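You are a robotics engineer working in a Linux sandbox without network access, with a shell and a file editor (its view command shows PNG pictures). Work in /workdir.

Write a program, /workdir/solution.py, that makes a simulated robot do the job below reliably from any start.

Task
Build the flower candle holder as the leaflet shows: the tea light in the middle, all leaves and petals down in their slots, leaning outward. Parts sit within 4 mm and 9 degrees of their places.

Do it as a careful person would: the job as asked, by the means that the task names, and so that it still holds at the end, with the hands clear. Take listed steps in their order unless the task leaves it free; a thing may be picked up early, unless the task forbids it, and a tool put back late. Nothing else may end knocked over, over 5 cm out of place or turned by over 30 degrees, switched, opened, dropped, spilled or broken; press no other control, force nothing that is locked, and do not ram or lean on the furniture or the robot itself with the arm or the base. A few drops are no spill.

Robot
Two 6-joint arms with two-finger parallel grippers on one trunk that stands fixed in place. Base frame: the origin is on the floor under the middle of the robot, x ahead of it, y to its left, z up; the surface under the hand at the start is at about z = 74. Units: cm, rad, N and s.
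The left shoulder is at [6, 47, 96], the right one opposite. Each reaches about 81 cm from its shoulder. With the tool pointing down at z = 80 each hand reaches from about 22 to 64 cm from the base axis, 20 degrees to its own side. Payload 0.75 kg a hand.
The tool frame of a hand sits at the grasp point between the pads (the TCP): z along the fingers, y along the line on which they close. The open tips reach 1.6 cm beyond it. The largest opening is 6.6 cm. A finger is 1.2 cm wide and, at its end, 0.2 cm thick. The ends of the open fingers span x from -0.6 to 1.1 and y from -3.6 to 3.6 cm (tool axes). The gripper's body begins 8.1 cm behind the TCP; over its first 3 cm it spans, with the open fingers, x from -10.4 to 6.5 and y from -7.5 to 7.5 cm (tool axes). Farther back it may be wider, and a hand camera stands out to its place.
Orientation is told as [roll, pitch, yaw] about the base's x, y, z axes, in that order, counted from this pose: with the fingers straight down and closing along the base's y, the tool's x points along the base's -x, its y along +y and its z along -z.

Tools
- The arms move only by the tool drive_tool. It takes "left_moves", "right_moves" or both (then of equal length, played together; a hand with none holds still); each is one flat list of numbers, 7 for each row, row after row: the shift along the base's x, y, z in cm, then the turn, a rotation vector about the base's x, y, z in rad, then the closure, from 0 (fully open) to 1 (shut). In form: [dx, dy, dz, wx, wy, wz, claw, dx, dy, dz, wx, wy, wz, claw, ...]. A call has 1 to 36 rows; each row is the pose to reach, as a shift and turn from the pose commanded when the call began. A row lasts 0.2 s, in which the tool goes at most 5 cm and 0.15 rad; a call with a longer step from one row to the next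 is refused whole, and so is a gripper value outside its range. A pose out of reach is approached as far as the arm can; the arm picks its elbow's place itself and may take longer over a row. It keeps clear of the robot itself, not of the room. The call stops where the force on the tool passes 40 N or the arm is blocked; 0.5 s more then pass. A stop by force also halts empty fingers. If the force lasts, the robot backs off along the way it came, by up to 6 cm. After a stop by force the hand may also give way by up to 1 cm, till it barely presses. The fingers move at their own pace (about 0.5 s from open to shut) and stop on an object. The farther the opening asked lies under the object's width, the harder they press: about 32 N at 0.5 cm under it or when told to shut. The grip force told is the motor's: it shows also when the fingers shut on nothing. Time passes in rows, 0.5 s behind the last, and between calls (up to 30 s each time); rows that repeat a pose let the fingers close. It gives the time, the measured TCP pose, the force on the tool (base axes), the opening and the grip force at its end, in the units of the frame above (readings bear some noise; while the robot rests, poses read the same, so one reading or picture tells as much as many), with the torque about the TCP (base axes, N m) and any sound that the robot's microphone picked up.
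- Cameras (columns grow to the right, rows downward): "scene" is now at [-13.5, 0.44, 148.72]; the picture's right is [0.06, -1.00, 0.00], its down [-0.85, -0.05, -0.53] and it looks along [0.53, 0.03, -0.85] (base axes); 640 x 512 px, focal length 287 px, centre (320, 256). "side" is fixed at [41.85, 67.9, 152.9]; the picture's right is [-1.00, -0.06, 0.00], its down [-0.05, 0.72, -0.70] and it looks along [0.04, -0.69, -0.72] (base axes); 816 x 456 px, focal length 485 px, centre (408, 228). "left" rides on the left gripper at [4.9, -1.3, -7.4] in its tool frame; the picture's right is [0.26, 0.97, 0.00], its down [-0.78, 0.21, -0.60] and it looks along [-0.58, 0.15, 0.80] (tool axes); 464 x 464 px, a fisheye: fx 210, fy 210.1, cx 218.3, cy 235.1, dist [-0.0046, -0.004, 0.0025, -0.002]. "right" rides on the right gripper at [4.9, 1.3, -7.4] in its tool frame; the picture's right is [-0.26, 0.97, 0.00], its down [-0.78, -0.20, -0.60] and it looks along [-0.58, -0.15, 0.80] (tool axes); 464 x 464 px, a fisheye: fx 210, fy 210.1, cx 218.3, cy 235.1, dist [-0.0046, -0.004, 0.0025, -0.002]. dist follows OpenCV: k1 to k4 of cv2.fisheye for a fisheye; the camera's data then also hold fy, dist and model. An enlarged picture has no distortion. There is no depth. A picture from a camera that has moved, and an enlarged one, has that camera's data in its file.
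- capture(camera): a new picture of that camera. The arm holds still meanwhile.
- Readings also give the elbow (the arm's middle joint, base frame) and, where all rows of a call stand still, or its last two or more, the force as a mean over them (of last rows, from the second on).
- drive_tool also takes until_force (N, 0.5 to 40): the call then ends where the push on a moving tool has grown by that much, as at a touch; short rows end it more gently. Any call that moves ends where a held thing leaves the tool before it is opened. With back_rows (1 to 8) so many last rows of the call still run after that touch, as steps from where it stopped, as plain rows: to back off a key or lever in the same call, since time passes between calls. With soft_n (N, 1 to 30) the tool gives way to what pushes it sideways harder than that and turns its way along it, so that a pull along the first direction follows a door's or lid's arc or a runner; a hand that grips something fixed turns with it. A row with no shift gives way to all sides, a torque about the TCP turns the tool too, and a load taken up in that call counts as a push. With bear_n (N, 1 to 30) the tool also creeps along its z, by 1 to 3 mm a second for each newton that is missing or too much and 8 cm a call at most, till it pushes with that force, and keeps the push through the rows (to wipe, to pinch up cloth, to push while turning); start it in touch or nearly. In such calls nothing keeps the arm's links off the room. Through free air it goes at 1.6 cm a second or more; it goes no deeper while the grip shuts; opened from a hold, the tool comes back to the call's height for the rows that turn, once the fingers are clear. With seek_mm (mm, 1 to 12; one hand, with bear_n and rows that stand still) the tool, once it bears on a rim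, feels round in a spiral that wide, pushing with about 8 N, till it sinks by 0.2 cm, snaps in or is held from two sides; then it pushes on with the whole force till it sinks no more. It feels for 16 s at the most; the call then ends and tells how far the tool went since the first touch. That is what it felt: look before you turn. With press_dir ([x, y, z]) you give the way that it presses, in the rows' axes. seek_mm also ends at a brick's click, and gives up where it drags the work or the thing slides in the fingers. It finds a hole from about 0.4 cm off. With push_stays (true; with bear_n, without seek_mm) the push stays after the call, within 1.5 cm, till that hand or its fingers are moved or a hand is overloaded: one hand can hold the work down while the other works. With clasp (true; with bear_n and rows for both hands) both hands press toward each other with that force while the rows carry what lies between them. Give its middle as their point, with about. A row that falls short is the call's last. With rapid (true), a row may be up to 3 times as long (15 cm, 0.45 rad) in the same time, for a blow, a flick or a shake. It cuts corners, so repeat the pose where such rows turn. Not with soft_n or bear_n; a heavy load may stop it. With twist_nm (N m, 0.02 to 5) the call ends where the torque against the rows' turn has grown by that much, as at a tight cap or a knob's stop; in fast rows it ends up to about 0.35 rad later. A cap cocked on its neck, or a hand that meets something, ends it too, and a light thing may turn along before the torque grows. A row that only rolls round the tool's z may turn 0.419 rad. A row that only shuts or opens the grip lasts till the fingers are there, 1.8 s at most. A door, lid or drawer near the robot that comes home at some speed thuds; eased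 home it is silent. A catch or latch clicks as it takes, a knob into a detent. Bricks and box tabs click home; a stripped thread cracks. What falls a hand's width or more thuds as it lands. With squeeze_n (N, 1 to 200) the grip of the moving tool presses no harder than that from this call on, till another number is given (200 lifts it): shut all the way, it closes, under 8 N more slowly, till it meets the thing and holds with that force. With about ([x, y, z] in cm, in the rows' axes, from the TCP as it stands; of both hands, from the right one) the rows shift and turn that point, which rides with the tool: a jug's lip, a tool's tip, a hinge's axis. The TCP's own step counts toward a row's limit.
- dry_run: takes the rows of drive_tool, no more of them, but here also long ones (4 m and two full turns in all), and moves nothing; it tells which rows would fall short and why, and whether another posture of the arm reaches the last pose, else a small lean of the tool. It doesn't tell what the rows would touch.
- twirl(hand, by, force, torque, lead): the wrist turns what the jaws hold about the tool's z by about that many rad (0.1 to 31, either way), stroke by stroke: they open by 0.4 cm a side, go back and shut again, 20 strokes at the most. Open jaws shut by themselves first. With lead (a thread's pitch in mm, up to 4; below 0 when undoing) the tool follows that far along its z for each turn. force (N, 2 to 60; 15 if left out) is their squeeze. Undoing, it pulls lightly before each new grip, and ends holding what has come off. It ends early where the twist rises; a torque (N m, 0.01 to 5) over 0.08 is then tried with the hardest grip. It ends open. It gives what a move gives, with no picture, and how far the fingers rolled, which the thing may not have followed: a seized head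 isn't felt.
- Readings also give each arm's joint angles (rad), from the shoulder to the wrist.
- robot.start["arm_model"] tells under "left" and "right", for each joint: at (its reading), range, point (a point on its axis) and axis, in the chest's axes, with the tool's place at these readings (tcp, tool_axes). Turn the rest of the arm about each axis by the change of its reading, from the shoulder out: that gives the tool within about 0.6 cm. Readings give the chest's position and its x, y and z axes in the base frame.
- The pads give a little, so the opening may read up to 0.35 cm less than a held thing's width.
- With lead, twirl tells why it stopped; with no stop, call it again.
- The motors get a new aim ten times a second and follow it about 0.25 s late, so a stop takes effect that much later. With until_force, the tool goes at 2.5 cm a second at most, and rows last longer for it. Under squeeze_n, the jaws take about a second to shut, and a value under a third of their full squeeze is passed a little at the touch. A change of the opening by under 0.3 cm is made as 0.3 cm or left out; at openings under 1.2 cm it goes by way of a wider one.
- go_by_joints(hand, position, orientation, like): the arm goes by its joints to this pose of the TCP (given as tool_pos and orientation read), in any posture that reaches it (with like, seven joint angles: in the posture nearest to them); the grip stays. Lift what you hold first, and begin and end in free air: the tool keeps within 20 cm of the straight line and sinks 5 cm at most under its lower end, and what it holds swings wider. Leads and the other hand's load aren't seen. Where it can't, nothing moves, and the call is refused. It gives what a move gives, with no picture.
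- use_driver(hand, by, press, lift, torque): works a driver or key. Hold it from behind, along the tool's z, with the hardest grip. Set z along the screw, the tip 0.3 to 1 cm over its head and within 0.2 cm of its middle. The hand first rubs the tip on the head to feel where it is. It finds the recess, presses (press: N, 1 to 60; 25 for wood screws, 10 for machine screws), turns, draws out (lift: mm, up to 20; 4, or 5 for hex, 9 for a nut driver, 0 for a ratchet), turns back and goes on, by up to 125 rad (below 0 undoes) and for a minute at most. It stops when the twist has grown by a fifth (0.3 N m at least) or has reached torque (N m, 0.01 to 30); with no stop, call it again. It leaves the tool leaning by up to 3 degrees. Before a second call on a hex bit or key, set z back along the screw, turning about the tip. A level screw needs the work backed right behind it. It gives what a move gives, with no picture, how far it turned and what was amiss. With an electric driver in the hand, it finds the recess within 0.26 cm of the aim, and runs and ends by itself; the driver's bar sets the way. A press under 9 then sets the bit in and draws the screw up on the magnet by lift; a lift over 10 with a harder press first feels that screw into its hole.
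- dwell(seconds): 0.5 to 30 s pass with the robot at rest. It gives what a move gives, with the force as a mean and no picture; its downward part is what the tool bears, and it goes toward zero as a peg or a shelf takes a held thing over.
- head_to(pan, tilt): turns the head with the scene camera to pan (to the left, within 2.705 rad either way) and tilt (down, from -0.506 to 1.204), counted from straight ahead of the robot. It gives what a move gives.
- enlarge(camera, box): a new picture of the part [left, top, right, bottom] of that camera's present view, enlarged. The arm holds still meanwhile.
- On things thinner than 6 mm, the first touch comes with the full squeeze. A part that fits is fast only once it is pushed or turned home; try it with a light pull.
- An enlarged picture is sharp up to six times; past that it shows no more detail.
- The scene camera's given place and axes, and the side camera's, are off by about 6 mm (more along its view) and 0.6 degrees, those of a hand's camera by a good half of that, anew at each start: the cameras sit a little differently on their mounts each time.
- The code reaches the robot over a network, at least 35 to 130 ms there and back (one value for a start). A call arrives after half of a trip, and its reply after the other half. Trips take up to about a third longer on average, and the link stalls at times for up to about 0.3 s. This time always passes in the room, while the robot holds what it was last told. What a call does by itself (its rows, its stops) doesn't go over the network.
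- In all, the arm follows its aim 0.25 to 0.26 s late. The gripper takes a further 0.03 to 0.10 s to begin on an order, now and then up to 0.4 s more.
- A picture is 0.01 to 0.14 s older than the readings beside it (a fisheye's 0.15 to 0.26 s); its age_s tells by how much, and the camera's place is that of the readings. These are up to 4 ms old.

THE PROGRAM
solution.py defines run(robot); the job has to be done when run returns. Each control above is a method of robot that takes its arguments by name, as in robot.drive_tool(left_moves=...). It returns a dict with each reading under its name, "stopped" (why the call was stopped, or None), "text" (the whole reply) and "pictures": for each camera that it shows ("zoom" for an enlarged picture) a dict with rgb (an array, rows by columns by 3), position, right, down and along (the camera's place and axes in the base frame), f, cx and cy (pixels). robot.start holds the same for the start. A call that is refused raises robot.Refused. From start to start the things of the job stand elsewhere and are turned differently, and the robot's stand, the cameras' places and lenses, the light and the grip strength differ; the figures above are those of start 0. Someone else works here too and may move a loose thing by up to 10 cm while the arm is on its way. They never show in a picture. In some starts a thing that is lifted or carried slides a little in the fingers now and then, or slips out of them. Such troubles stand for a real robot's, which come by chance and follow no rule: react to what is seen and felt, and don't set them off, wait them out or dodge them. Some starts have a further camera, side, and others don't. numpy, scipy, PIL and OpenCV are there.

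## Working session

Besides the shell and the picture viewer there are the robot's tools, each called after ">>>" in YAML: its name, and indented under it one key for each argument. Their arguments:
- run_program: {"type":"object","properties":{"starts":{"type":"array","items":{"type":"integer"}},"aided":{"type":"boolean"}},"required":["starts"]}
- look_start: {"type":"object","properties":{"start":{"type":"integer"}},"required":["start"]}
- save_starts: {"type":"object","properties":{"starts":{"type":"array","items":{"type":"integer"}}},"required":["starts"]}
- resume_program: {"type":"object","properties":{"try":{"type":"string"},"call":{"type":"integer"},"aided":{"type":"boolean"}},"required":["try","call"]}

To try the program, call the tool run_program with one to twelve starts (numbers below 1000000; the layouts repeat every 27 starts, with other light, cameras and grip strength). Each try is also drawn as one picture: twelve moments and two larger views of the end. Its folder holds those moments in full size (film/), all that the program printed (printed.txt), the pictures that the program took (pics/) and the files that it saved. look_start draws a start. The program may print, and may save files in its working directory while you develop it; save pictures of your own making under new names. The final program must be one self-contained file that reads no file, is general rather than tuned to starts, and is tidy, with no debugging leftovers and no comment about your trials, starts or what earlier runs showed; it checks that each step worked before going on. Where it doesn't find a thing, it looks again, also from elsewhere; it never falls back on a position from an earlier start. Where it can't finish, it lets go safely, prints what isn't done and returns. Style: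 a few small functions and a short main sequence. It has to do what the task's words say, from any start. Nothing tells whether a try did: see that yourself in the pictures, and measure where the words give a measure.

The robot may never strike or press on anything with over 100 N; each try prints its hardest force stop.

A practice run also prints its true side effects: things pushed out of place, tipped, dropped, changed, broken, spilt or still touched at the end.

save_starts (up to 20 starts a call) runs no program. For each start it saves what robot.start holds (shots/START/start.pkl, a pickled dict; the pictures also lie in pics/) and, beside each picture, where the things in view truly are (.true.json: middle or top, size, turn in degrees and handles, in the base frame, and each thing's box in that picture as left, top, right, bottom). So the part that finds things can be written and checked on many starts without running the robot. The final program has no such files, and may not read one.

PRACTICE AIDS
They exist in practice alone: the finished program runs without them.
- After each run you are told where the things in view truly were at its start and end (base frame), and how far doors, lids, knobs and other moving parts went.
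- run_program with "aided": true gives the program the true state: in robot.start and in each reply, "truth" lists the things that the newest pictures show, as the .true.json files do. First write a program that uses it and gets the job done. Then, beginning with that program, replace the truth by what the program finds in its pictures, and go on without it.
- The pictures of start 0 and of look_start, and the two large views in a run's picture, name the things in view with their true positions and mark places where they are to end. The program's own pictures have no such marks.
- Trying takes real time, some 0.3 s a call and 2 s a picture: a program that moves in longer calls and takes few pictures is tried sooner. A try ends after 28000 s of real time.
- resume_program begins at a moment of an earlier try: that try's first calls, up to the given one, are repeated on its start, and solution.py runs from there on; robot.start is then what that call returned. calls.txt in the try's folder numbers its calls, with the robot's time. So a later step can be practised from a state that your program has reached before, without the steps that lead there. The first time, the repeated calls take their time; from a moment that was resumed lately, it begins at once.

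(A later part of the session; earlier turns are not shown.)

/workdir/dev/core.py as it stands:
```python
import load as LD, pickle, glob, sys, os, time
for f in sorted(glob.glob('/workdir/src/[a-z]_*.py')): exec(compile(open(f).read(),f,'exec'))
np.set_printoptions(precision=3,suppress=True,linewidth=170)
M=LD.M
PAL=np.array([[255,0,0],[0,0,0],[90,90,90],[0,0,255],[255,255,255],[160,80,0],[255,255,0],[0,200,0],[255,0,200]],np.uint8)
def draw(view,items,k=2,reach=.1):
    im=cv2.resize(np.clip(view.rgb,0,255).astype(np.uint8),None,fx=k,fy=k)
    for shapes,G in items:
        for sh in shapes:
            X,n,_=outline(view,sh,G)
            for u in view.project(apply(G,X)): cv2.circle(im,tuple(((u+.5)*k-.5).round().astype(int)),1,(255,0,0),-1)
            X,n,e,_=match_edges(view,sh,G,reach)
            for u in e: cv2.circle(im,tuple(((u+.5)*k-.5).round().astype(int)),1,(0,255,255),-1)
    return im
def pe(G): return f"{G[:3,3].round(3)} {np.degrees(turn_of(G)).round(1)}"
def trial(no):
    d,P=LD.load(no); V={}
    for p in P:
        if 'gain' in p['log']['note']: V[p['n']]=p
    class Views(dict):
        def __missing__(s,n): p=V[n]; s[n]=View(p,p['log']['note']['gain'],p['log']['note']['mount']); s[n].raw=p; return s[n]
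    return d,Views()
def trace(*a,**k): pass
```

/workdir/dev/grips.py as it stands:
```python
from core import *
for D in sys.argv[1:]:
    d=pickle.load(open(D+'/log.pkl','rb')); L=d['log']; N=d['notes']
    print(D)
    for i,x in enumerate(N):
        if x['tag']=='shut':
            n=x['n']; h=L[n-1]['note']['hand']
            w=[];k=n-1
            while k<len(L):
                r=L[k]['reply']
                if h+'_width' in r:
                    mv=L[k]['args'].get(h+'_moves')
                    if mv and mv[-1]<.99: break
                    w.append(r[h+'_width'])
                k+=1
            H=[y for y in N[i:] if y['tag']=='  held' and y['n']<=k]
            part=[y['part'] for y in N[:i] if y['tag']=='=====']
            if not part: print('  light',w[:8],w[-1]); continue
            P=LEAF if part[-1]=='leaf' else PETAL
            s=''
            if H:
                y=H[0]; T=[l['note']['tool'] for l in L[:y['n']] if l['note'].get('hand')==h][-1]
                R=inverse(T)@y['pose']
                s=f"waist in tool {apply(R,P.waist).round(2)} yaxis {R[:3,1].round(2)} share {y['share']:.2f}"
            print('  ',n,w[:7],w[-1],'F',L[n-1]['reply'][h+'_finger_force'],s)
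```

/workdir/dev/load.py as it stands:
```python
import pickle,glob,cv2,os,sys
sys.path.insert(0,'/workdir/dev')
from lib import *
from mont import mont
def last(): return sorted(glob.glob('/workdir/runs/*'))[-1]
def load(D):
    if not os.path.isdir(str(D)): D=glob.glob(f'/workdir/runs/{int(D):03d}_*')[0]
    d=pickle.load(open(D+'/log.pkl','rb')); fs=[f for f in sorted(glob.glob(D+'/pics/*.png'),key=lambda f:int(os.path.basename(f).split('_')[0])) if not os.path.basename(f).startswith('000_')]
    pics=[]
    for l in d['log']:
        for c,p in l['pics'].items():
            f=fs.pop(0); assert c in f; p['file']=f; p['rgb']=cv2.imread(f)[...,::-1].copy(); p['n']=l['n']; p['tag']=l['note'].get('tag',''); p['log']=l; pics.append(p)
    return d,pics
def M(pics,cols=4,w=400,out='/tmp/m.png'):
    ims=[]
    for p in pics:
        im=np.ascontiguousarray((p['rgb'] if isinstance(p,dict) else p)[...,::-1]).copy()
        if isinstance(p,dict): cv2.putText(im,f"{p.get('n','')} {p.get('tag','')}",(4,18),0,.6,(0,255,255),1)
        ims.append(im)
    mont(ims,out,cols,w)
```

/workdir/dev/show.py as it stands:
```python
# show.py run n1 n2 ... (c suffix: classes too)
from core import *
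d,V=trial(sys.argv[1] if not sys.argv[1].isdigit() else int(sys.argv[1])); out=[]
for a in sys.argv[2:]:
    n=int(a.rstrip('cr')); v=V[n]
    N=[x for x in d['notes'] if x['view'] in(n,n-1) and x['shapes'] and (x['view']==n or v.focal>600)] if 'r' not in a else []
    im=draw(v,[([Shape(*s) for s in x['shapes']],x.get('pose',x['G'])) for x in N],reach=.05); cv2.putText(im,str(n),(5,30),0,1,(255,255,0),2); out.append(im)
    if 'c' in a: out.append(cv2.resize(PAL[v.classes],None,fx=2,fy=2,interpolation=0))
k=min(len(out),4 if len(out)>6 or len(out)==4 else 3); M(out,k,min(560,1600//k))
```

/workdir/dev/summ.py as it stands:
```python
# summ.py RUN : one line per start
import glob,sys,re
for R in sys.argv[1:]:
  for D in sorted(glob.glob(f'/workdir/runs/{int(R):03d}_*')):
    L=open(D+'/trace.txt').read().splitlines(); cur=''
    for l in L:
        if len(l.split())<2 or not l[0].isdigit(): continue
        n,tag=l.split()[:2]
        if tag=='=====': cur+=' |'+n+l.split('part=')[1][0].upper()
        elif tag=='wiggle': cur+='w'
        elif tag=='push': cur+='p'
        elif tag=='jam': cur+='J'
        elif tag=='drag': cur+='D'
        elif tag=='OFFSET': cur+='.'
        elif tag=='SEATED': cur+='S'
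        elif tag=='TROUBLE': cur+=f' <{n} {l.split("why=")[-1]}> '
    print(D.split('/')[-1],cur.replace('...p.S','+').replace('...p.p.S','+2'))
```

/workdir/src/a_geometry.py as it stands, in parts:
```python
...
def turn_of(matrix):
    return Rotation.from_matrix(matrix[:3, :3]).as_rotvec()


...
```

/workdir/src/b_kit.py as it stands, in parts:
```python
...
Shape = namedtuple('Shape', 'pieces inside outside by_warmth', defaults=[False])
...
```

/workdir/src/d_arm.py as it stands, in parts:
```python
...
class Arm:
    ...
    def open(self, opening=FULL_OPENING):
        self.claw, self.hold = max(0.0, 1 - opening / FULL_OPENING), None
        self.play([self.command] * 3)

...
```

>>> run_program:
  starts: [0,1,2,3]
  aided: true

```text
start 0: the program ran to its end; ended at 732 s after 464 calls; force stops 0; side effects: flower petal is still touched; picture: runs/022_start0/film.png
truly, at the start (base frame, cm): flower base middle [50.5, -2.2, 75.2], turned -96.0 degrees; yellow tea light middle [36.7, -0.3, 74.7], turned -90.0 degrees; clay leaf middle [44.0, 34.1, 77.0], turned -89.0 degrees; clay leaf middle [44.2, 26.1, 77.0], turned -89.0 degrees; clay leaf middle [44.4, 18.1, 77.0], turned -89.0 degrees; clay leaf middle [53.1, 30.3, 77.0], turned -89.0 degrees; clay leaf middle [53.3, 22.3, 77.0], turned -89.0 degrees; clay petal middle [59.5, -15.7, 77.8], turned -117.0 degrees; clay petal middle [55.9, -22.9, 77.9], turned -117.0 degrees; clay petal middle [52.3, -30.0, 77.8], turned -117.0 degrees; clay petal middle [65.8, -23.4, 77.8], turned -117.0 degrees; clay petal middle [62.2, -30.5, 77.8], turned -117.0 degrees; leaf stand middle [46.5, 26.1, 74.9], turned -89.0 degrees
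truly, at the end (base frame, cm): flower base middle [33.7, 0.6, 75.2], turned -96.0 degrees; yellow tea light middle [33.7, 0.7, 76.4], turned -97.0 degrees; clay leaf middle [26.6, 1.3, 77.6], turned 84.0 degrees; clay leaf middle [32.2, 7.6, 77.6], turned 12.0 degrees; clay leaf middle [39.9, 4.2, 77.6], turned -60.0 degrees; clay leaf middle [39.0, -4.1, 77.6], turned -132.0 degrees; clay leaf middle [30.8, -5.9, 77.6], turned 156.0 degrees; clay petal middle [29.8, 4.1, 78.5], turned 48.0 degrees; clay petal middle [35.8, 5.4, 78.5], turned -24.0 degrees; clay petal middle [38.9, 0.1, 78.4], turned -96.0 degrees; clay petal middle [65.4, -23.3, 77.9], turned -117.0 degrees; clay petal middle [31.5, -48.1, 87.7], turned -93.0 degrees; leaf stand middle [46.3, 26.0, 74.9], turned -88.0 degrees; petal stand middle [57.6, -23.8, 74.9], turned -117.0 degrees
calls 464 pictures 179 clock [731.6] cpu 19

start 1: the program ran to its end; ended at 496 s after 287 calls; force stops 0; side effects: flower leaf is still touched; picture: runs/022_start1/film.png
truly, at the start (base frame, cm): flower base middle [52.8, 2.5, 75.2], turned -89.0 degrees; yellow tea light middle [40.3, 4.6, 74.7], turned -90.0 degrees; clay leaf middle [54.3, 33.2, 77.0], turned -81.0 degrees; clay leaf middle [55.5, 25.3, 77.0], turned -81.0 degrees; clay leaf middle [56.7, 17.4, 77.0], turned -81.0 degrees; clay leaf middle [63.8, 30.6, 77.0], turned -81.0 degrees; clay leaf middle [65.0, 22.7, 77.0], turned -81.0 degrees; clay petal middle [45.3, -8.6, 77.8], turned -100.0 degrees; clay petal middle [43.9, -16.5, 77.9], turned -100.0 degrees; clay petal middle [42.5, -24.4, 77.8], turned -100.0 degrees; clay petal middle [53.4, -14.1, 77.8], turned -100.0 degrees; clay petal middle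 [52.1, -22.0, 77.8], turned -100.0 degrees; leaf stand middle [57.7, 25.6, 74.9], turned -81.0 degrees; petal stand middle [46.2, -16.9, 74.9], turned -100.0 degrees
truly, at the end (base frame, cm): flower base middle [33.1, 0.7, 75.2], turned -89.0 degrees; yellow tea light middle [33.1, 0.6, 76.4], turned -99.0 degrees; clay leaf middle [31.0, -6.2, 77.6], turned 163.0 degrees; clay leaf middle [25.9, 0.5, 77.6], turned 91.0 degrees; clay leaf middle [38.8, 4.9, 77.6], turned -53.0 degrees; clay leaf middle [32.8, 48.0, 87.6], turned -86.0 degrees; clay leaf middle [64.7, 22.6, 77.0], turned -81.0 degrees; clay petal middle [45.3, -8.6, 77.8], turned -100.0 degrees; clay petal middle [43.9, -16.5, 77.9], turned -100.0 degrees; clay petal middle [42.5, -24.4, 77.8], turned -100.0 degrees; clay petal middle [53.4, -14.1, 77.8], turned -100.0 degrees; clay petal middle [52.1, -22.0, 77.8], turned -100.0 degrees; leaf stand middle [57.4, 25.5, 74.9], turned -81.0 degrees; petal stand middle [46.2, -16.9, 74.9], turned -100.0 degrees
269 !! ['left hand out of reach, approached as far as the arm can'] None
calls 287 pictures 113 clock [495.6] cpu 12

start 2: the program ran to its end; ended at 93 s after 54 calls; force stops 0; side effects: none; picture: runs/022_start2/film.png
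truly, at the start (base frame, cm): flower base middle [48.2, -3.1, 75.2], turned -61.0 degrees; yellow tea light middle [51.2, 13.3, 74.7], turned -68.0 degrees; clay leaf middle [46.7, 36.4, 77.0], turned -98.0 degrees; clay leaf middle [45.5, 28.5, 77.0], turned -98.0 degrees; clay leaf middle [44.4, 20.6, 77.0], turned -98.0 degrees; clay leaf middle [55.0, 31.2, 77.0], turned -98.0 degrees; clay leaf middle [53.9, 23.3, 77.0], turned -98.0 degrees; clay petal middle [46.6, -18.0, 77.8], turned -80.0 degrees; clay petal middle [47.9, -25.9, 77.9], turned -80.0 degrees; clay petal middle [49.3, -33.8, 77.8], turned -80.0 degrees; clay petal middle [56.1, -20.4, 77.8], turned -80.0 degrees; clay petal middle [57.5, -28.3, 77.8], turned -80.0 degrees; leaf stand middle [47.7, 28.2, 74.9], turned -98.0 degrees; petal stand middle [50.3, -25.5, 74.9], turned -80.0 degrees
truly, at the end (base frame, cm): flower base middle [34.3, -0.4, 75.2], turned -60.0 degrees; yellow tea light middle [31.8, 11.0, 75.9], turned -139.0 degrees; clay leaf middle [46.7, 36.4, 77.0], turned -98.0 degrees; clay leaf middle [45.5, 28.5, 77.0], turned -98.0 degrees; clay leaf middle [44.4, 20.6, 77.0], turned -98.0 degrees; clay leaf middle [55.0, 31.2, 77.0], turned -98.0 degrees; clay leaf middle [53.9, 23.3, 77.0], turned -98.0 degrees; clay petal middle [46.6, -18.0, 77.8], turned -80.0 degrees; clay petal middle [47.9, -25.9, 77.9], turned -80.0 degrees; clay petal middle [49.3, -33.8, 77.8], turned -80.0 degrees; clay petal middle [56.1, -20.4, 77.8], turned -80.0 degrees; clay petal middle [57.5, -28.3, 77.8], turned -80.0 degrees; leaf stand middle [47.7, 28.2, 74.9], turned -98.0 degrees; petal stand middle [50.3, -25.5, 74.9], turned -80.0 degrees; leaflet middle [74.1, 39.9, 87.3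], turned -77.0 degrees
45 !! [] stopped in row 21 (left hand): the held thing left the tool; the commanded pose is now the measured one
calls 54 pictures 17 clock [92.0] cpu 3

start 3: the program ran to its end; ended at 709 s after 475 calls; force stops 0; side effects: none; picture: runs/022_start3/film.png
truly, at the start (base frame, cm): flower base middle [48.8, -1.0, 75.2], turned -85.0 degrees; yellow tea light middle [38.7, 14.0, 74.7], turned -107.0 degrees; clay leaf middle [52.0, 40.8, 77.0], turned -118.0 degrees; clay leaf middle [48.2, 33.8, 77.0], turned -118.0 degrees; clay leaf middle [44.4, 26.7, 77.0], turned -118.0 degrees; clay leaf middle [58.0, 33.0, 77.0], turned -118.0 degrees; clay leaf middle [54.2, 26.0, 77.0], turned -118.0 degrees; clay petal middle [61.5, -14.1, 77.8], turned -127.0 degrees; clay petal middle [56.6, -20.5, 77.9], turned -127.0 degrees; clay petal middle [51.7, -26.8, 77.8], turned -127.0 degrees; clay petal middle [66.2, -22.8, 77.8], turned -127.0 degrees; clay petal middle [61.3, -29.1, 77.8], turned -127.0 degrees; petal stand middle [58.5, -21.9, 74.9], turned -127.0 degrees; leaf stand middle [50.2, 32.7, 74.9], turned -118.0 degrees
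truly, at the end (base frame, cm): flower base middle [34.0, 0.0, 75.2], turned -79.0 degrees; yellow tea light middle [34.0, -0.1, 76.4], turned -118.0 degrees; clay leaf middle [26.9, -1.4, 77.6], turned 101.0 degrees; clay leaf middle [38.9, 5.2, 77.6], turned -43.0 degrees; clay leaf middle [30.6, 6.3, 77.6], turned 29.0 degrees; clay leaf middle [40.5, -3.1, 77.6], turned -115.0 degrees; clay leaf middle [33.1, -7.1, 77.6], turned 173.0 degrees; clay petal middle [35.8, -31.9, 75.5], turned -119.0 degrees; clay petal middle [39.1, 1.0, 78.4], turned -79.0 degrees; clay petal middle [30.4, -3.8, 78.5], turned 137.0 degrees; clay petal middle [37.5, -26.3, 75.5], turned -101.0 degrees; clay petal middle [29.2, 2.2, 78.5], turned 65.0 degrees; leaf stand middle [50.0, 33.0, 74.9], turned -118.0 degrees; petal stand middle [58.9, -21.7, 74.9], turned -127.0 degrees
407 !! [] stopped in row 15 (right hand): the held thing left the tool; the commanded pose is now the measured one
425 !! ['right hand out of reach, approached as far as the arm can'] None
472 !! [] stopped in row 11 (right hand): the held thing left the tool; the commanded pose is now the measured one
calls 475 pictures 185 clock [709.0] cpu 20
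```

```bash
cd /workdir; python dev/summ.py 22
```

```text
022_start0 D+ |68L+ |108L+ |148L+ |188L+ |228L+ |268P+ |308P+ |348P...w.p.S |389P.. <420 the petal has shifted in the fingers>  <426 right arm cannot reach [30.  -2.  83.9]>  <431 right arm cannot reach [30.4 -2.6 87.8]>  <437 right arm cannot reach [30.4 -2.6 87.8]>  <443 right arm cannot reach [30.4 -2.6 87.8]>  <449 right arm cannot reach [30.4 -2.6 87.8]>  <455 right arm cannot reach [30.4 -2.6 87.8]>  <461 right arm cannot reach [30.4 -2.6 87.8]> 
022_start1 D...w...w.p.S |85L+ |125L+ |165L+ |205L...w...w...w. <257 left arm cannot reach [31.1  6.5 82. ]>  <261 left arm cannot reach [31.   6.5 86.3]>  <265 left arm cannot reach [31.   6.5 86.3]>  <269 left arm cannot reach [31.   6.5 86.3]>  <273 left arm cannot reach [31.   6.5 86.3]>  <277 left arm cannot reach [31.   6.5 86.3]>  <281 left arm cannot reach [31.   6.5 86.3]>  <285 left arm cannot reach [31.   6.5 86.3]> 
022_start2 D <45 left arm stopped: stopped in row 21 (left hand): the held thing left the tool; the command>  <48 the tea light is not in view>  <49 the tea light is not in view>  <50 the tea light is not in view>  <51 the tea light is not in view>  <52 the tea light is not in view>  <53 the tea light is not in view>  <54 the tea light is not in view> 
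022_start3 D...w.p.S |69L+ |111L+ |149L+ |189L+ |229L+ |269P+ |309P+ |347P+ |387P <403 the base is not clearly seen>  <407 right arm stopped: stopped in row 15 (right hand): the held thing left the tool; the comma>  |410P <424 the fingers have missed the petal>  |427P <441 the fingers have missed the petal>  |444P <462 the base is not clearly seen>  <468 the base is not clearly seen>  <472 right arm stopped: stopped in row 11 (right hand): the held thing left the tool; the comma>  <475 no petal in view> 
```

```bash
cd /workdir/dev; python grips.py ../runs/022*; sed -n '/^389/,/^432/p' ../runs/022_start0/trace.txt | cut -c1-150; echo; sed -n '/^205/,/^258/p' ../runs/022_start1/trace.txt | grep -v -E "track|held" | cut -c1-150; echo; grep -E "^[0-9]+ base" ../runs/022_start3/trace.txt | cut -c1-150
```

```text
../runs/022_start0
  light [3.69, 3.69, 3.69, 3.69, 3.69, 3.69, 3.69, 3.69] 3.67
   79 [2.78, 2.78, 2.78, 2.78, 2.78, 2.78, 2.78] 2.78 F 31.7 waist in tool [0.36 0.06 1.04] yaxis [-0.    1.   -0.04] share 0.94
   119 [2.78, 2.78, 2.78, 2.78, 2.78, 2.78, 2.78] 2.78 F 31.8 waist in tool [ 0.2  -0.06  1.02] yaxis [ 0.01  1.   -0.06] share 0.94
   159 [2.78, 2.78, 2.78, 2.78, 2.78, 2.78, 2.78] 2.78 F 32.0 waist in tool [ 0.21 -0.04  1.14] yaxis [ 0.01  1.   -0.05] share 0.98
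   199 [2.78, 2.78, 2.78, 2.78, 2.78, 2.78, 2.78] 2.78 F 31.8 waist in tool [0.1  0.04 1.12] yaxis [ 0.01  1.   -0.04] share 0.88
   239 [2.78, 2.78, 2.78, 2.78, 2.78, 2.78, 2.78] 2.78 F 32.1 waist in tool [0.28 0.08 1.08] yaxis [ 0.01  1.   -0.05] share 0.97
   279 [4.81, 4.81, 4.81, 4.81, 4.81, 4.81, 4.81] 4.81 F 31.4 waist in tool [ 0.47 -0.    1.2 ] yaxis [0.01 1.   0.02] share 0.90
   319 [4.81, 4.81, 4.81, 4.81, 4.81, 4.81, 4.81] 4.81 F 32.4 waist in tool [ 0.12 -0.05  1.07] yaxis [-0.    1.    0.01] share 0.94
   357 [4.78, 4.78, 4.78, 4.78, 4.78, 4.78, 4.78] 4.78 F 32.2 waist in tool [0.38 0.02 1.09] yaxis [0.   1.   0.01] share 0.96
   402 [4.81, 4.81, 4.81, 4.81, 4.81, 4.81, 4.81] 4.81 F 32.1 waist in tool [ 0.19 -0.    1.16] yaxis [0.   1.   0.01] share 0.93
../runs/022_start1
  light [3.68, 3.68, 3.68, 3.68, 3.68, 3.68, 3.68, 3.68] 3.68
   96 [2.81, 2.81, 2.81, 2.81, 2.81, 2.81, 2.81] 2.81 F 33.4 waist in tool [ 0.4  -0.07  1.05] yaxis [0.01 1.   0.02] share 0.94
   136 [2.81, 2.81, 2.81, 2.81, 2.81, 2.81, 2.81] 2.81 F 32.5 waist in tool [ 0.4  -0.17  1.16] yaxis [-0.  1. -0.] share 0.86
   176 [2.81, 2.81, 2.81, 2.81, 2.81, 2.81, 2.81] 2.81 F 33.2 waist in tool [ 0.29 -0.1   1.09] yaxis [-0.01  1.   -0.01] share 0.96
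   214 [2.83, 2.83, 2.83, 2.83, 2.83, 2.83, 2.83] 2.83 F 33.3 waist in tool [ 0.27 -0.18  1.15] yaxis [0.12 0.99 0.01] share 0.94
../runs/022_start2
  light [3.69, 3.69, 3.69, 3.69, 3.69, 3.69, 3.69, 3.69] 0.0
../runs/022_start3
  light [3.68, 3.68, 3.68, 3.68, 3.68, 3.68, 3.68, 3.68] 3.68
   82 [2.84, 2.84, 2.84, 2.84, 2.84, 2.84, 2.84] 2.81 F 26.9 waist in tool [0.18 0.01 1.26] yaxis [0.16 0.98 0.12] share 0.91
   120 [2.78, 2.78, 2.78, 2.78, 2.78, 2.78, 2.78] 2.78 F 27.1 waist in tool [0.05 0.04 1.12] yaxis [0.01 1.   0.02] share 0.93
   160 [2.81, 2.81, 2.81, 2.81, 2.81, 2.81, 2.81] 2.81 F 26.9 waist in tool [ 0.11 -0.07  1.  ] yaxis [0.02 1.   0.01] share 0.82
   200 [2.81, 2.81, 2.81, 2.81, 2.81, 2.81, 2.81] 2.81 F 26.9 waist in tool [ 0.26 -0.06  1.01] yaxis [ 0.01  1.   -0.  ] share 0.95
   240 [2.81, 2.81, 2.81, 2.81, 2.81, 2.81, 2.81] 2.81 F 26.9 waist in tool [ 0.25 -0.01  1.06] yaxis [0.02 1.   0.01] share 0.90
   278 [4.84, 4.84, 4.84, 4.84, 4.84, 4.84, 4.84] 4.84 F 26.9 waist in tool [0.39 0.   1.04] yaxis [0.13 0.99 0.01] share 0.92
   318 [4.81, 4.81, 4.81, 4.81, 4.81, 4.81, 4.81] 4.81 F 26.8 waist in tool [0.38 0.   1.27] yaxis [-0.    1.   -0.02] share 0.92
   358 [4.81, 4.81, 4.81, 4.81, 4.81, 4.81, 4.81] 4.81 F 27.1 waist in tool [ 0.14 -0.02  1.11] yaxis [ 0.  1. -0.] share 0.90
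   396 [4.81, 4.81, 4.81, 4.81, 4.81, 4.81, 4.81] 0.0 F 27.1 waist in tool [0.41 0.03 1.17] yaxis [0.08 0.99 0.12] share 0.96
   423 [0.0] 0.0 F 21.3 
   440 [0.0] 0.0 F 20.6 
   455 [4.84, 4.84, 4.84, 4.84, 4.84, 4.84, 4.84] 0.0 F 27.3 waist in tool [0.41 0.05 1.08] yaxis [0.1  0.99 0.08] share 0.92
389 survey  base=[34.25  0.   76.4 ] light=[34.25  0.   77.35] stock=[0, 2]
389 =====  part=petal cost=0.04 number=3
393 stand [ 60.2  -29.86  75.87] [  0.    3.1 -26.3] share=0.91 moved=[-0.13 -0.19  0.07]
395 stand [ 60.17 -29.66  75.85] [ -0.5   3.1 -25.5] share=0.91 moved=[-0.03  0.21 -0.01]
397 stand [ 60.17 -29.56  75.9 ] [ -1.1   3.  -25.2] share=0.96 moved=[-0.    0.09  0.05]
399 stand [ 60.17 -29.56  75.89] [ -1.7   2.8 -25.3] share=0.96 moved=[ 0.    0.01 -0.01]
401 stand [ 60.18 -29.51  75.9 ] [ -1.9   2.5 -25.5] share=0.95 moved=[0.01 0.04 0.  ]
401 grip [ 0.05  0.   -0.07] [-0.2  0.5  0. ]
402 shut  width=4.81
404 lift  rise=2.08 width=4.81
410   held  share=0.93 rel=[ 0.05 -0.01  0.06] [-0.2 -0.7 -0. ]
410 base [34.51 -1.57 73.84] [ 2.   0.8 -9.2] share=0.40 moved=[ 0.44 -1.6  -2.02] yaw=-6.00
413   track  share=0.01 rel=[-0.46 -0.33  0.19] [-0.  0. -0.]
413   held  share=0.69 rel=[ 0.11  0.01 -0.08] [-0.2  0.8  0. ]
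413 OFFSET [-0.65 -0.23  3.23] [-0.4  1.3  0.1] end=[-0.68 -0.24  1.93]
416   track  share=0.03 rel=[-0.04 -0.01  0.05] [-0.  0. -0.]
416   held  share=0.76 rel=[-0.02  0.01  0.02] [0.5 6.7 0.4]
416 OFFSET [-0.64 -0.3   3.16] [-0.2  7.2  0.3] end=[-0.8  -0.31  1.87]
420   track  share=0.02 rel=[-0.24  0.19  0.24] [0. 0. 0.]
420   held  share=0.08 rel=[ 0.09 -0.1  -0.19] [ 0.   0.9 -0.1]
420 TROUBLE  why=the petal has shifted in the fingers
423 survey  base=[34.25  0.25 76.4 ] light=[34.25  0.25 77.35] stock=[0, 1]
426   held  share=0.44 rel=[-0.12 -0.14  0.11] [ 1.4  5.1 -1. ]
426 base [34.44 -0.33 75.94] [-3.6 -2.8 -4.8] share=0.98 moved=[0.56 1.64 1.54] yaw=2.00
426 TROUBLE  why=right arm cannot reach [30.  -2.  83.9]
429 survey  base=[34.25  0.25 76.4 ] light=[34.25  0.25 77.35] stock=[0, 1]
431 TROUBLE  why=right arm cannot reach [30.4 -2.6 87.8]
435 survey  base=[34.25  0.25 76.4 ] light=[34.25  0.25 77.35] stock=[0, 1]
437 TROUBLE  why=right arm cannot reach [30.4 -2.6 87.8]
441 survey  base=[34.25  0.25 76.4 ] light=[34.25  0.25 77.35] stock=[0, 1]
443 TROUBLE  why=right arm cannot reach [30.4 -2.6 87.8]
447 survey  base=[34.25  0.25 76.4 ] light=[34.25  0.25 77.35] stock=[0, 1]
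449 TROUBLE  why=right arm cannot reach [30.4 -2.6 87.8]
453 survey  base=[34.25  0.25 76.4 ] light=[34.25  0.25 77.35] stock=[0, 1]
455 TROUBLE  why=right arm cannot reach [30.4 -2.6 87.8]
459 survey  base=[34.25  0.25 76.4 ] light=[34.25  0.25 77.35] stock=[0, 1]
461 TROUBLE  why=right arm cannot reach [30.4 -2.6 87.8]

205 survey  base=[33.   -0.25 76.4 ] light=[33.   -0.25 77.35] stock=[2, 5]
205 =====  part=leaf cost=0.33 number=1
209 stand [61.57 30.07 75.68] [-0.4  3.   8.8] share=0.85 moved=[-0.12  0.5  -0.12]
211 stand [61.57 30.25 75.67] [-0.4  3.2  9. ] share=0.90 moved=[-0.01  0.19 -0.  ]
213 stand [61.63 30.36 75.73] [-0.5  3.4  9.1] share=0.90 moved=[0.06 0.11 0.05]
213 grip [0.07 0.02 0.01] [-0.2  0.1 -0.2]
214 shut  width=2.83
216 lift  rise=1.93 width=2.83
221 base [32.96  1.01 76.34] [-0.2  1.2  1.6] share=1.00 moved=[-0.11  0.05  0.05] yaw=-2.00
224 OFFSET [-0.06 -0.1   2.92] [0.1 0.4 0. ] end=[-0.07 -0.09  1.62]
227 OFFSET [-0.03 -0.05  1.92] [-0.1  0.1  0.1] end=[-0.04 -0.05  0.62]
231 OFFSET [-0.1  -0.03  1.26] [0.7 4.  0.3] end=[-0.19 -0.01 -0.04]
231 wiggle 
234 OFFSET [-0.39 -0.08  1.27] [ 1.7 13.1  0.4] end=[-0.68 -0.04 -0.  ]
238 OFFSET [-0.08 -0.02  1.84] [-0.4 -1.2  0.1] end=[-0.05 -0.03  0.54]
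242 OFFSET [-0.1  -0.14  1.35] [0.4 1.7 0.3] end=[-0.14 -0.13  0.05]
242 wiggle 
245 OFFSET [-0.19 -0.19  1.57] [0.5 3.8 0.6] end=[-0.28 -0.18  0.27]
249 OFFSET [-0.16  0.04  2.21] [-0.2 -0.6 -0.3] end=[-0.14  0.04  0.91]
253 OFFSET [-0.25 -0.1   1.3 ] [0.2 2.3 0.3] end=[-0.3  -0.09  0.  ]
253 wiggle 
256 OFFSET [-0.28 -0.22  1.7 ] [0.3 3.2 0.5] end=[-0.36 -0.21  0.4 ]
257 TROUBLE  why=left arm cannot reach [31.1  6.5 82. ]
260 survey  base=[33.   -0.25 76.4 ] light=[33.   -0.25 77.35] stock=[1, 5]
261 TROUBLE  why=left arm cannot reach [31.   6.5 86.3]
264 survey  base=[33.   -0.25 76.4 ] light=[33.   -0.25 77.35] stock=[1, 5]
265 TROUBLE  why=left arm cannot reach [31.   6.5 86.3]
268 survey  base=[33.   -0.25 76.4 ] light=[33.   -0.25 77.35] stock=[1, 5]
269 TROUBLE  why=left arm cannot reach [31.   6.5 86.3]
272 survey  base=[33.   -0.25 76.4 ] light=[33.   -0.25 77.35] stock=[1, 5]
273 TROUBLE  why=left arm cannot reach [31.   6.5 86.3]
276 survey  base=[33.   -0.25 76.4 ] light=[33.   -0.25 77.35] stock=[1, 5]
277 TROUBLE  why=left arm cannot reach [31.   6.5 86.3]
280 survey  base=[33.   -0.25 76.4 ] light=[33.   -0.25 77.35] stock=[1, 5]
281 TROUBLE  why=left arm cannot reach [31.   6.5 86.3]
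284 survey  base=[33.   -0.25 76.4 ] light=[33.   -0.25 77.35] stock=[1, 5]
285 TROUBLE  why=left arm cannot reach [31.   6.5 86.3]

26 base [49.02 -1.03 76.26] [-1.8 -1.   5.2] share=1.00 moved=[-1.23 -1.28 -0.14] yaw=4.00
28 base [48.85 -0.89 76.26] [-1.6 -1.1  5.5] share=1.00 moved=[-0.17  0.15  0.  ] yaw=-2.00
45 base [34.02  1.42 76.42] [ 3.2  0.  12.1] share=0.98 moved=[1.02 1.42 0.15] yaw=4.00
89 base [34.89  1.83 76.35] [ 4.4 -1.8 11.9] share=1.00 moved=[ 0.45  0.82 -0.11] yaw=0.00
127 base [35.25  0.74 76.49] [ 1.7 -2.1 13. ] share=1.00 moved=[ 0.41 -0.75 -0.05] yaw=0.00
167 base [33.97  1.88 76.38] [ 4.7 -0.3 11.4] share=0.99 moved=[-1.07  1.24 -0.32] yaw=2.00
207 base [33.35  1.19 76.35] [ 3.5  1.5 11.3] share=1.00 moved=[-0.7  -0.38 -0.08] yaw=0.00
247 base [34.35  0.46 76.4 ] [ 1.6  0.1 13.6] share=1.00 moved=[ 0.82 -0.34  0.06] yaw=0.00
286 base [34.55 -0.18 76.27] [-1.7 -2.2 10.5] share=0.99 moved=[ 0.03 -0.48 -0.21] yaw=-4.00
325 base [34.4   0.11 76.34] [-0.9 -1.4 10.8] share=0.99 moved=[-0.07  0.22  0.  ] yaw=0.00
365 base [34.34 -0.26 76.15] [-1.7 -1.4 10.6] share=0.98 moved=[ 0.05 -0.51 -0.31] yaw=-2.00
403 base [32.11 -0.79 76.8 ] [ 0.4  0.  -1.2] share=0.07 moved=[-2.09 -0.57  0.58] yaw=-12.00
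462 base [32.16 -1.11 77.07] [0.1 0.1 3.4] share=0.07 moved=[-2.04 -0.89  0.86] yaw=-8.00
468 base [32.32 -0.59 76.48] [ 0.   0.1 -1.7] share=0.13 moved=[-1.88 -0.36  0.27] yaw=-12.00
```

```bash
cd /workdir/dev; python show.py ../runs/022_start0 403 407 419 420 ; cp /tmp/m.png /tmp/m0.png; python show.py ../runs/022_start3 363 403 462 468
```

```text
Traceback (most recent call last):
  File "/workdir/dev/show.py", line 5, in <module>
    n=int(a.rstrip('cr')); v=V[n]
                             ~^^^
  File "/workdir/dev/core.py", line 21, in __missing__
    def __missing__(s,n): p=V[n]; s[n]=View(p,p['log']['note']['gain'],p['log']['note']['mount']); s[n].raw=p; return s[n]
                            ~^^^
KeyError: 403
Traceback (most recent call last):
  File "/workdir/dev/show.py", line 5, in <module>
    n=int(a.rstrip('cr')); v=V[n]
                             ~^^^
  File "/workdir/dev/core.py", line 21, in __missing__
    def __missing__(s,n): p=V[n]; s[n]=View(p,p['log']['note']['gain'],p['log']['note']['mount']); s[n].raw=p; return s[n]
                            ~^^^
KeyError: 363
```

```bash
cd /workdir/dev; cat > /tmp/a.py <<'E'
import sys; sys.path.insert(0,'/workdir/dev')
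from core import *
out=[]
for D,ns in (('022_start0',(410,426)),('022_start3',(365,403,462)),('022_start1',(234,))):
    d,V=trial('/workdir/runs/'+D)
    for n in ns:
        v=V[n]; N=[x for x in d['notes'] if x['view']==n and x['shapes']]
        im=draw(v,[([Shape(*s) for s in x['shapes']],x.get('pose',x['G'])) for x in N],reach=.05); cv2.putText(im,f'{D} {n}',(5,30),0,1,(255,255,0),2); out.append(im)
M(out,3,520)
E
python /tmp/a.py
```

```text
(no output)
```

View /tmp/m.png

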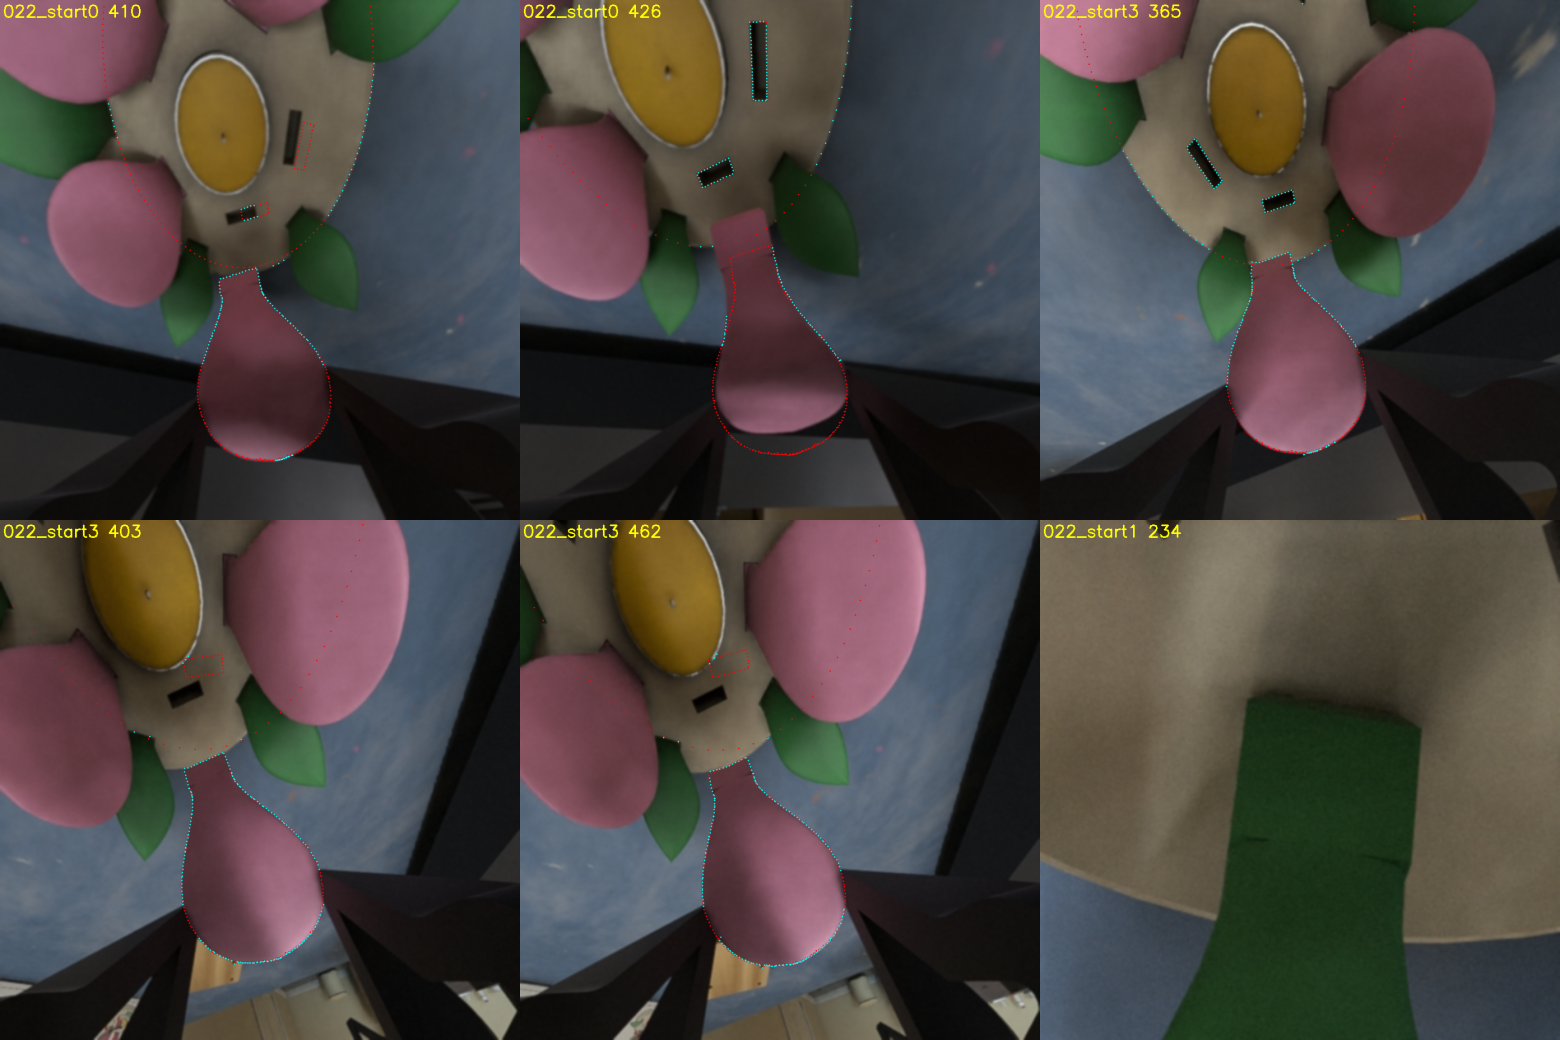

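```bash
cd /workdir/dev; sed -n '/^410/,/^456/p' ../runs/022_start3/trace.txt | cut -c1-150; cat > land.py <<'E'
from core import *
for D in sys.argv[1:]:
    d=pickle.load(open(D+'/log.pkl','rb')); N=d['notes']; cur=[]; name='light'
    for x in N+[dict(tag='=====',part='',n=0,cost=0)]:
        if x['tag']=='OFFSET': cur.append(f"[{x['G'][0,3]:5.2f} {x['G'][1,3]:5.2f} {x['G'][2,3]:5.2f} {np.degrees(turn_of(x['G']))[1]:3.0f}]")
        if x['tag']=='wiggle': cur.append('w')
        if x['tag']=='SEATED': cur.append('S'+pe(x['G']))
        if x['tag']=='=====':
            if name!='light': print(name,*cur[1:])
            cur=[]; name=f"{x['part'][:1]}{x['n']:3d} {x['cost']:.1f}"
E
python land.py ../runs/022_start[013] | cut -c1-200; python show.py ../runs/022_start3 414 416 422 439
```

```text
410 survey  base=[34.   0.  76.4] light=[34.    0.   77.35] stock=[0, 1]
410 =====  part=petal cost=1.38 number=1
414 stand [ 64.64 -21.34  75.84] [  0.3   2.6 -37.7] share=0.97 moved=[0.14 0.27 0.04]
416 stand [ 64.63 -21.18  75.88] [  0.1   2.3 -37.3] share=0.95 moved=[-0.01  0.17  0.04]
418 stand [ 64.53 -21.14  75.94] [  0.1   2.3 -37.1] share=0.97 moved=[-0.1   0.03  0.06]
420 stand [ 64.52 -21.11  75.91] [  0.    2.1 -37. ] share=0.98 moved=[-0.01  0.03 -0.03]
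422 stand [ 64.52 -21.17  76.07] [  0.    1.9 -37.1] share=0.98 moved=[ 0.   -0.05  0.17]
422 grip [-0.62  0.37 -0.74] [ 0.2 -1.   0.1]
423 shut  width=0.00
424 TROUBLE  why=the fingers have missed the petal
427 survey  base=[34.   0.  76.4] light=[34.    0.   77.35] stock=[0, 1]
427 =====  part=petal cost=1.35 number=1
431 stand [ 64.63 -21.54  75.82] [  2.    2.3 -40.1] share=0.94 moved=[0.18 0.17 0.02]
433 stand [ 64.47 -21.4   75.87] [  2.    1.9 -40.4] share=0.99 moved=[-0.16  0.14  0.05]
435 stand [ 64.56 -21.22  75.96] [  2.4   1.6 -39.4] share=0.93 moved=[0.09 0.18 0.08]
437 stand [ 64.54 -21.19  76.17] [  3.1   1.4 -38.6] share=0.96 moved=[-0.02  0.03  0.22]
439 stand [ 64.43 -21.26  75.87] [  3.3   1.4 -38.4] share=0.94 moved=[-0.1  -0.06 -0.31]
439 grip [-0.79  0.53 -0.97] [-0.3 -1.4  0.7]
440 shut  width=0.00
441 TROUBLE  why=the fingers have missed the petal
444 survey  base=[34.   0.  76.4] light=[34.    0.   77.35] stock=[0, 1]
444 =====  part=petal cost=1.60 number=1
448 stand [ 64.9  -21.22  75.99] [  2.2   2.5 -39. ] share=0.84 moved=[0.05 0.05 0.19]
450 stand [ 64.84 -21.03  75.79] [  2.7   2.2 -40.4] share=0.93 moved=[-0.07  0.19 -0.21]
452 stand [ 64.78 -20.86  76.11] [  3.6   2.  -38.6] share=0.92 moved=[-0.06  0.17  0.32]
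454 stand [ 64.72 -20.88  75.88] [  4.3   1.8 -37.8] share=0.96 moved=[-0.06 -0.02 -0.23]
454 grip [-0.14  0.06 -0.04] [ 1.3 -1.2  0.8]
455 shut  width=4.84
457 lift  rise=2.37 width=4.84
462   held  share=0.92 rel=[-0.05  0.07  0.16] [ 0.3 -1.3  1.5]
462 base [32.16 -1.11 77.07] [0.1 0.1 3.4] share=0.07 moved=[-2.04 -0.89  0.86] yaw=-8.00
462 TROUBLE  why=the base is not clearly seen
465 survey  base=[34.   0.  76.4] light=[34.    0.   77.35] stock=[0, 0]
468   held  share=0.95 rel=[-0.02 -0.05  0.03] [ 0.4 -0.3  0.6]
468 base [32.32 -0.59 76.48] [ 0.   0.1 -1.7] share=0.13 moved=[-1.88 -0.36  0.27] yaw=-12.00
468 TROUBLE  why=the base is not clearly seen
471 survey  base=[34.   0.  76.4] light=[34.    0.   77.35] stock=[0, 0]
472 TROUBLE  why=right arm stopped: stopped in row 11 (right hand): the held thing left the tool; the comma
475 survey  base=[34.   -0.25 76.4 ] light=[34.   -0.25 77.35] stock=[0, 0]
475 TROUBLE  why=no petal in view
l 68 0.1 [-0.01 -0.05  1.81  -0] [ 0.02 -0.03  0.30   0] [-0.05 -0.01  0.03   1] S[ 0.155  0.013 -0.088] [-0.   0.1 -0.4]
l108 0.0 [ 0.01 -0.02  2.04  -0] [ 0.03  0.04  0.56  -0] [-0.02 -0.01  0.03   3] S[ 0.117  0.027 -0.107] [-0.1  0.3 -0.2]
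l148 0.0 [-0.06  0.04  2.01  -0] [-0.02  0.03  0.49   1] [ 0.02 -0.04  0.01   2] S[ 0.127 -0.024 -0.102] [-0.   0.3 -0.3]
l188 0.0 [-0.07  0.13  1.77   1] [-0.05  0.03  0.63  -1] [ 0.02  0.01  0.02   2] S[ 0.117  0.021 -0.1  ] [ 0.1  0.3 -0.4]
l228 0.0 [-0.07  0.14  1.98   1] [-0.04 -0.02  0.54  -1] [ 0.03  0.03  0.00   0] S[ 0.146  0.019 -0.13 ] [ 0.   0.3 -0.2]
p268 0.0 [-0.01  0.01  2.03  -0] [-0.05 -0.02  0.66   0] [-0.06  0.04  0.04   2] S[ 0.293  0.009 -0.229] [ 0.1  0.  -0.2]
p308 0.0 [ 0.02 -0.03  2.34  -0] [-0.30  0.02  0.56   3] [-0.11 -0.04  0.11   3] S[ 0.211 -0.009 -0.157] [ 0.2  0.2 -0.2]
p348 0.4 [-0.07  0.06  1.83  -0] [-0.06 -0.11  1.22   2] w [ 0.07  0.01  0.50   2] [-0.02 -0.02  0.03   1] S[ 0.249  0.029 -0.149] [ 0.1  0.1 -0.3]
p389 0.0 [-0.64 -0.30  3.16   7]
l 85 0.0 [-0.05 -0.02  1.96  -0] [ 0.01 -0.03  0.59  -0] [ 0.05  0.02 -0.02   0] S[ 0.096 -0.001 -0.135] [ 0.1  0.3 -0.4]
l125 0.0 [-0.14  0.07  1.96   0] [-0.00 -0.03  0.63   0] [-0.02  0.04 -0.02   0] S[ 0.17   0.032 -0.138] [ 0.   0.1 -0.4]
l165 0.0 [-0.17  0.04  2.15  -1] [-0.03 -0.03  0.50   0] [-0.03 -0.03  0.01   1] S[ 0.17   0.023 -0.127] [ 0.1  0.3 -0.5]
l205 0.3 [-0.03 -0.05  1.92   0] [-0.10 -0.03  1.26   4] w [-0.39 -0.08  1.27  13] [-0.08 -0.02  1.84  -1] [-0.10 -0.14  1.35   2] w [-0.19 -0.19  1.57   4] [-0.16  0.04  2.21  -1] [-0.25 -0.10  1.30 
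l 69 1.4 [-0.12 -0.01  1.73   1] [-0.06 -0.03  0.84  -1] [ 0.02 -0.02  0.03   0] S[ 0.139 -0.034 -0.147] [ 0.1  0.3 -0.5]
l111 0.1 [-0.13  0.02  1.81   0] [ 0.00  0.03  0.63   0] [ 0.00 -0.03 -0.01   2] S[ 0.12   0.003 -0.1  ] [ 0.1  0.4 -0.4]
l149 0.0 [-0.06 -0.02  1.99  -0] [-0.05  0.02  0.90   0] [-0.00  0.01  0.03   1] S[ 0.137  0.022 -0.106] [ 0.   0.2 -0.3]
l189 0.0 [-0.07  0.00  1.94   0] [-0.05  0.01  0.66  -0] [ 0.06 -0.00 -0.04   2] S[ 0.132  0.034 -0.111] [ 0.2  0.3 -0.5]
l229 0.0 [-0.13  0.17  1.83  -0] [ 0.08 -0.03  0.81   4] [-0.03  0.02  0.01   0] S[ 0.121  0.018 -0.106] [-0.1  0.4 -0.3]
p269 0.5 [ 0.17  0.02  1.38  -0] [ 0.01  0.03  0.78   1] [-0.03 -0.02 -0.02  -0] S[ 0.133 -0.035 -0.095] [0.1 0.6 0.2]
p309 0.0 [ 0.16  0.09  1.99  -0] [ 0.03  0.02  0.83   2] [ 0.02 -0.01 -0.05   1] S[ 0.278  0.026 -0.222] [ 0.1  0.2 -0. ]
p347 0.0 [-0.15 -0.06  2.04  -0] [-0.02  0.04  0.63   0] [ 0.04 -0.03 -0.06   3] S[ 0.162 -0.032 -0.128] [-0.1  0.5  0.6]
p387 1.8
p410 1.4
p427 1.4
p444 1.6
```

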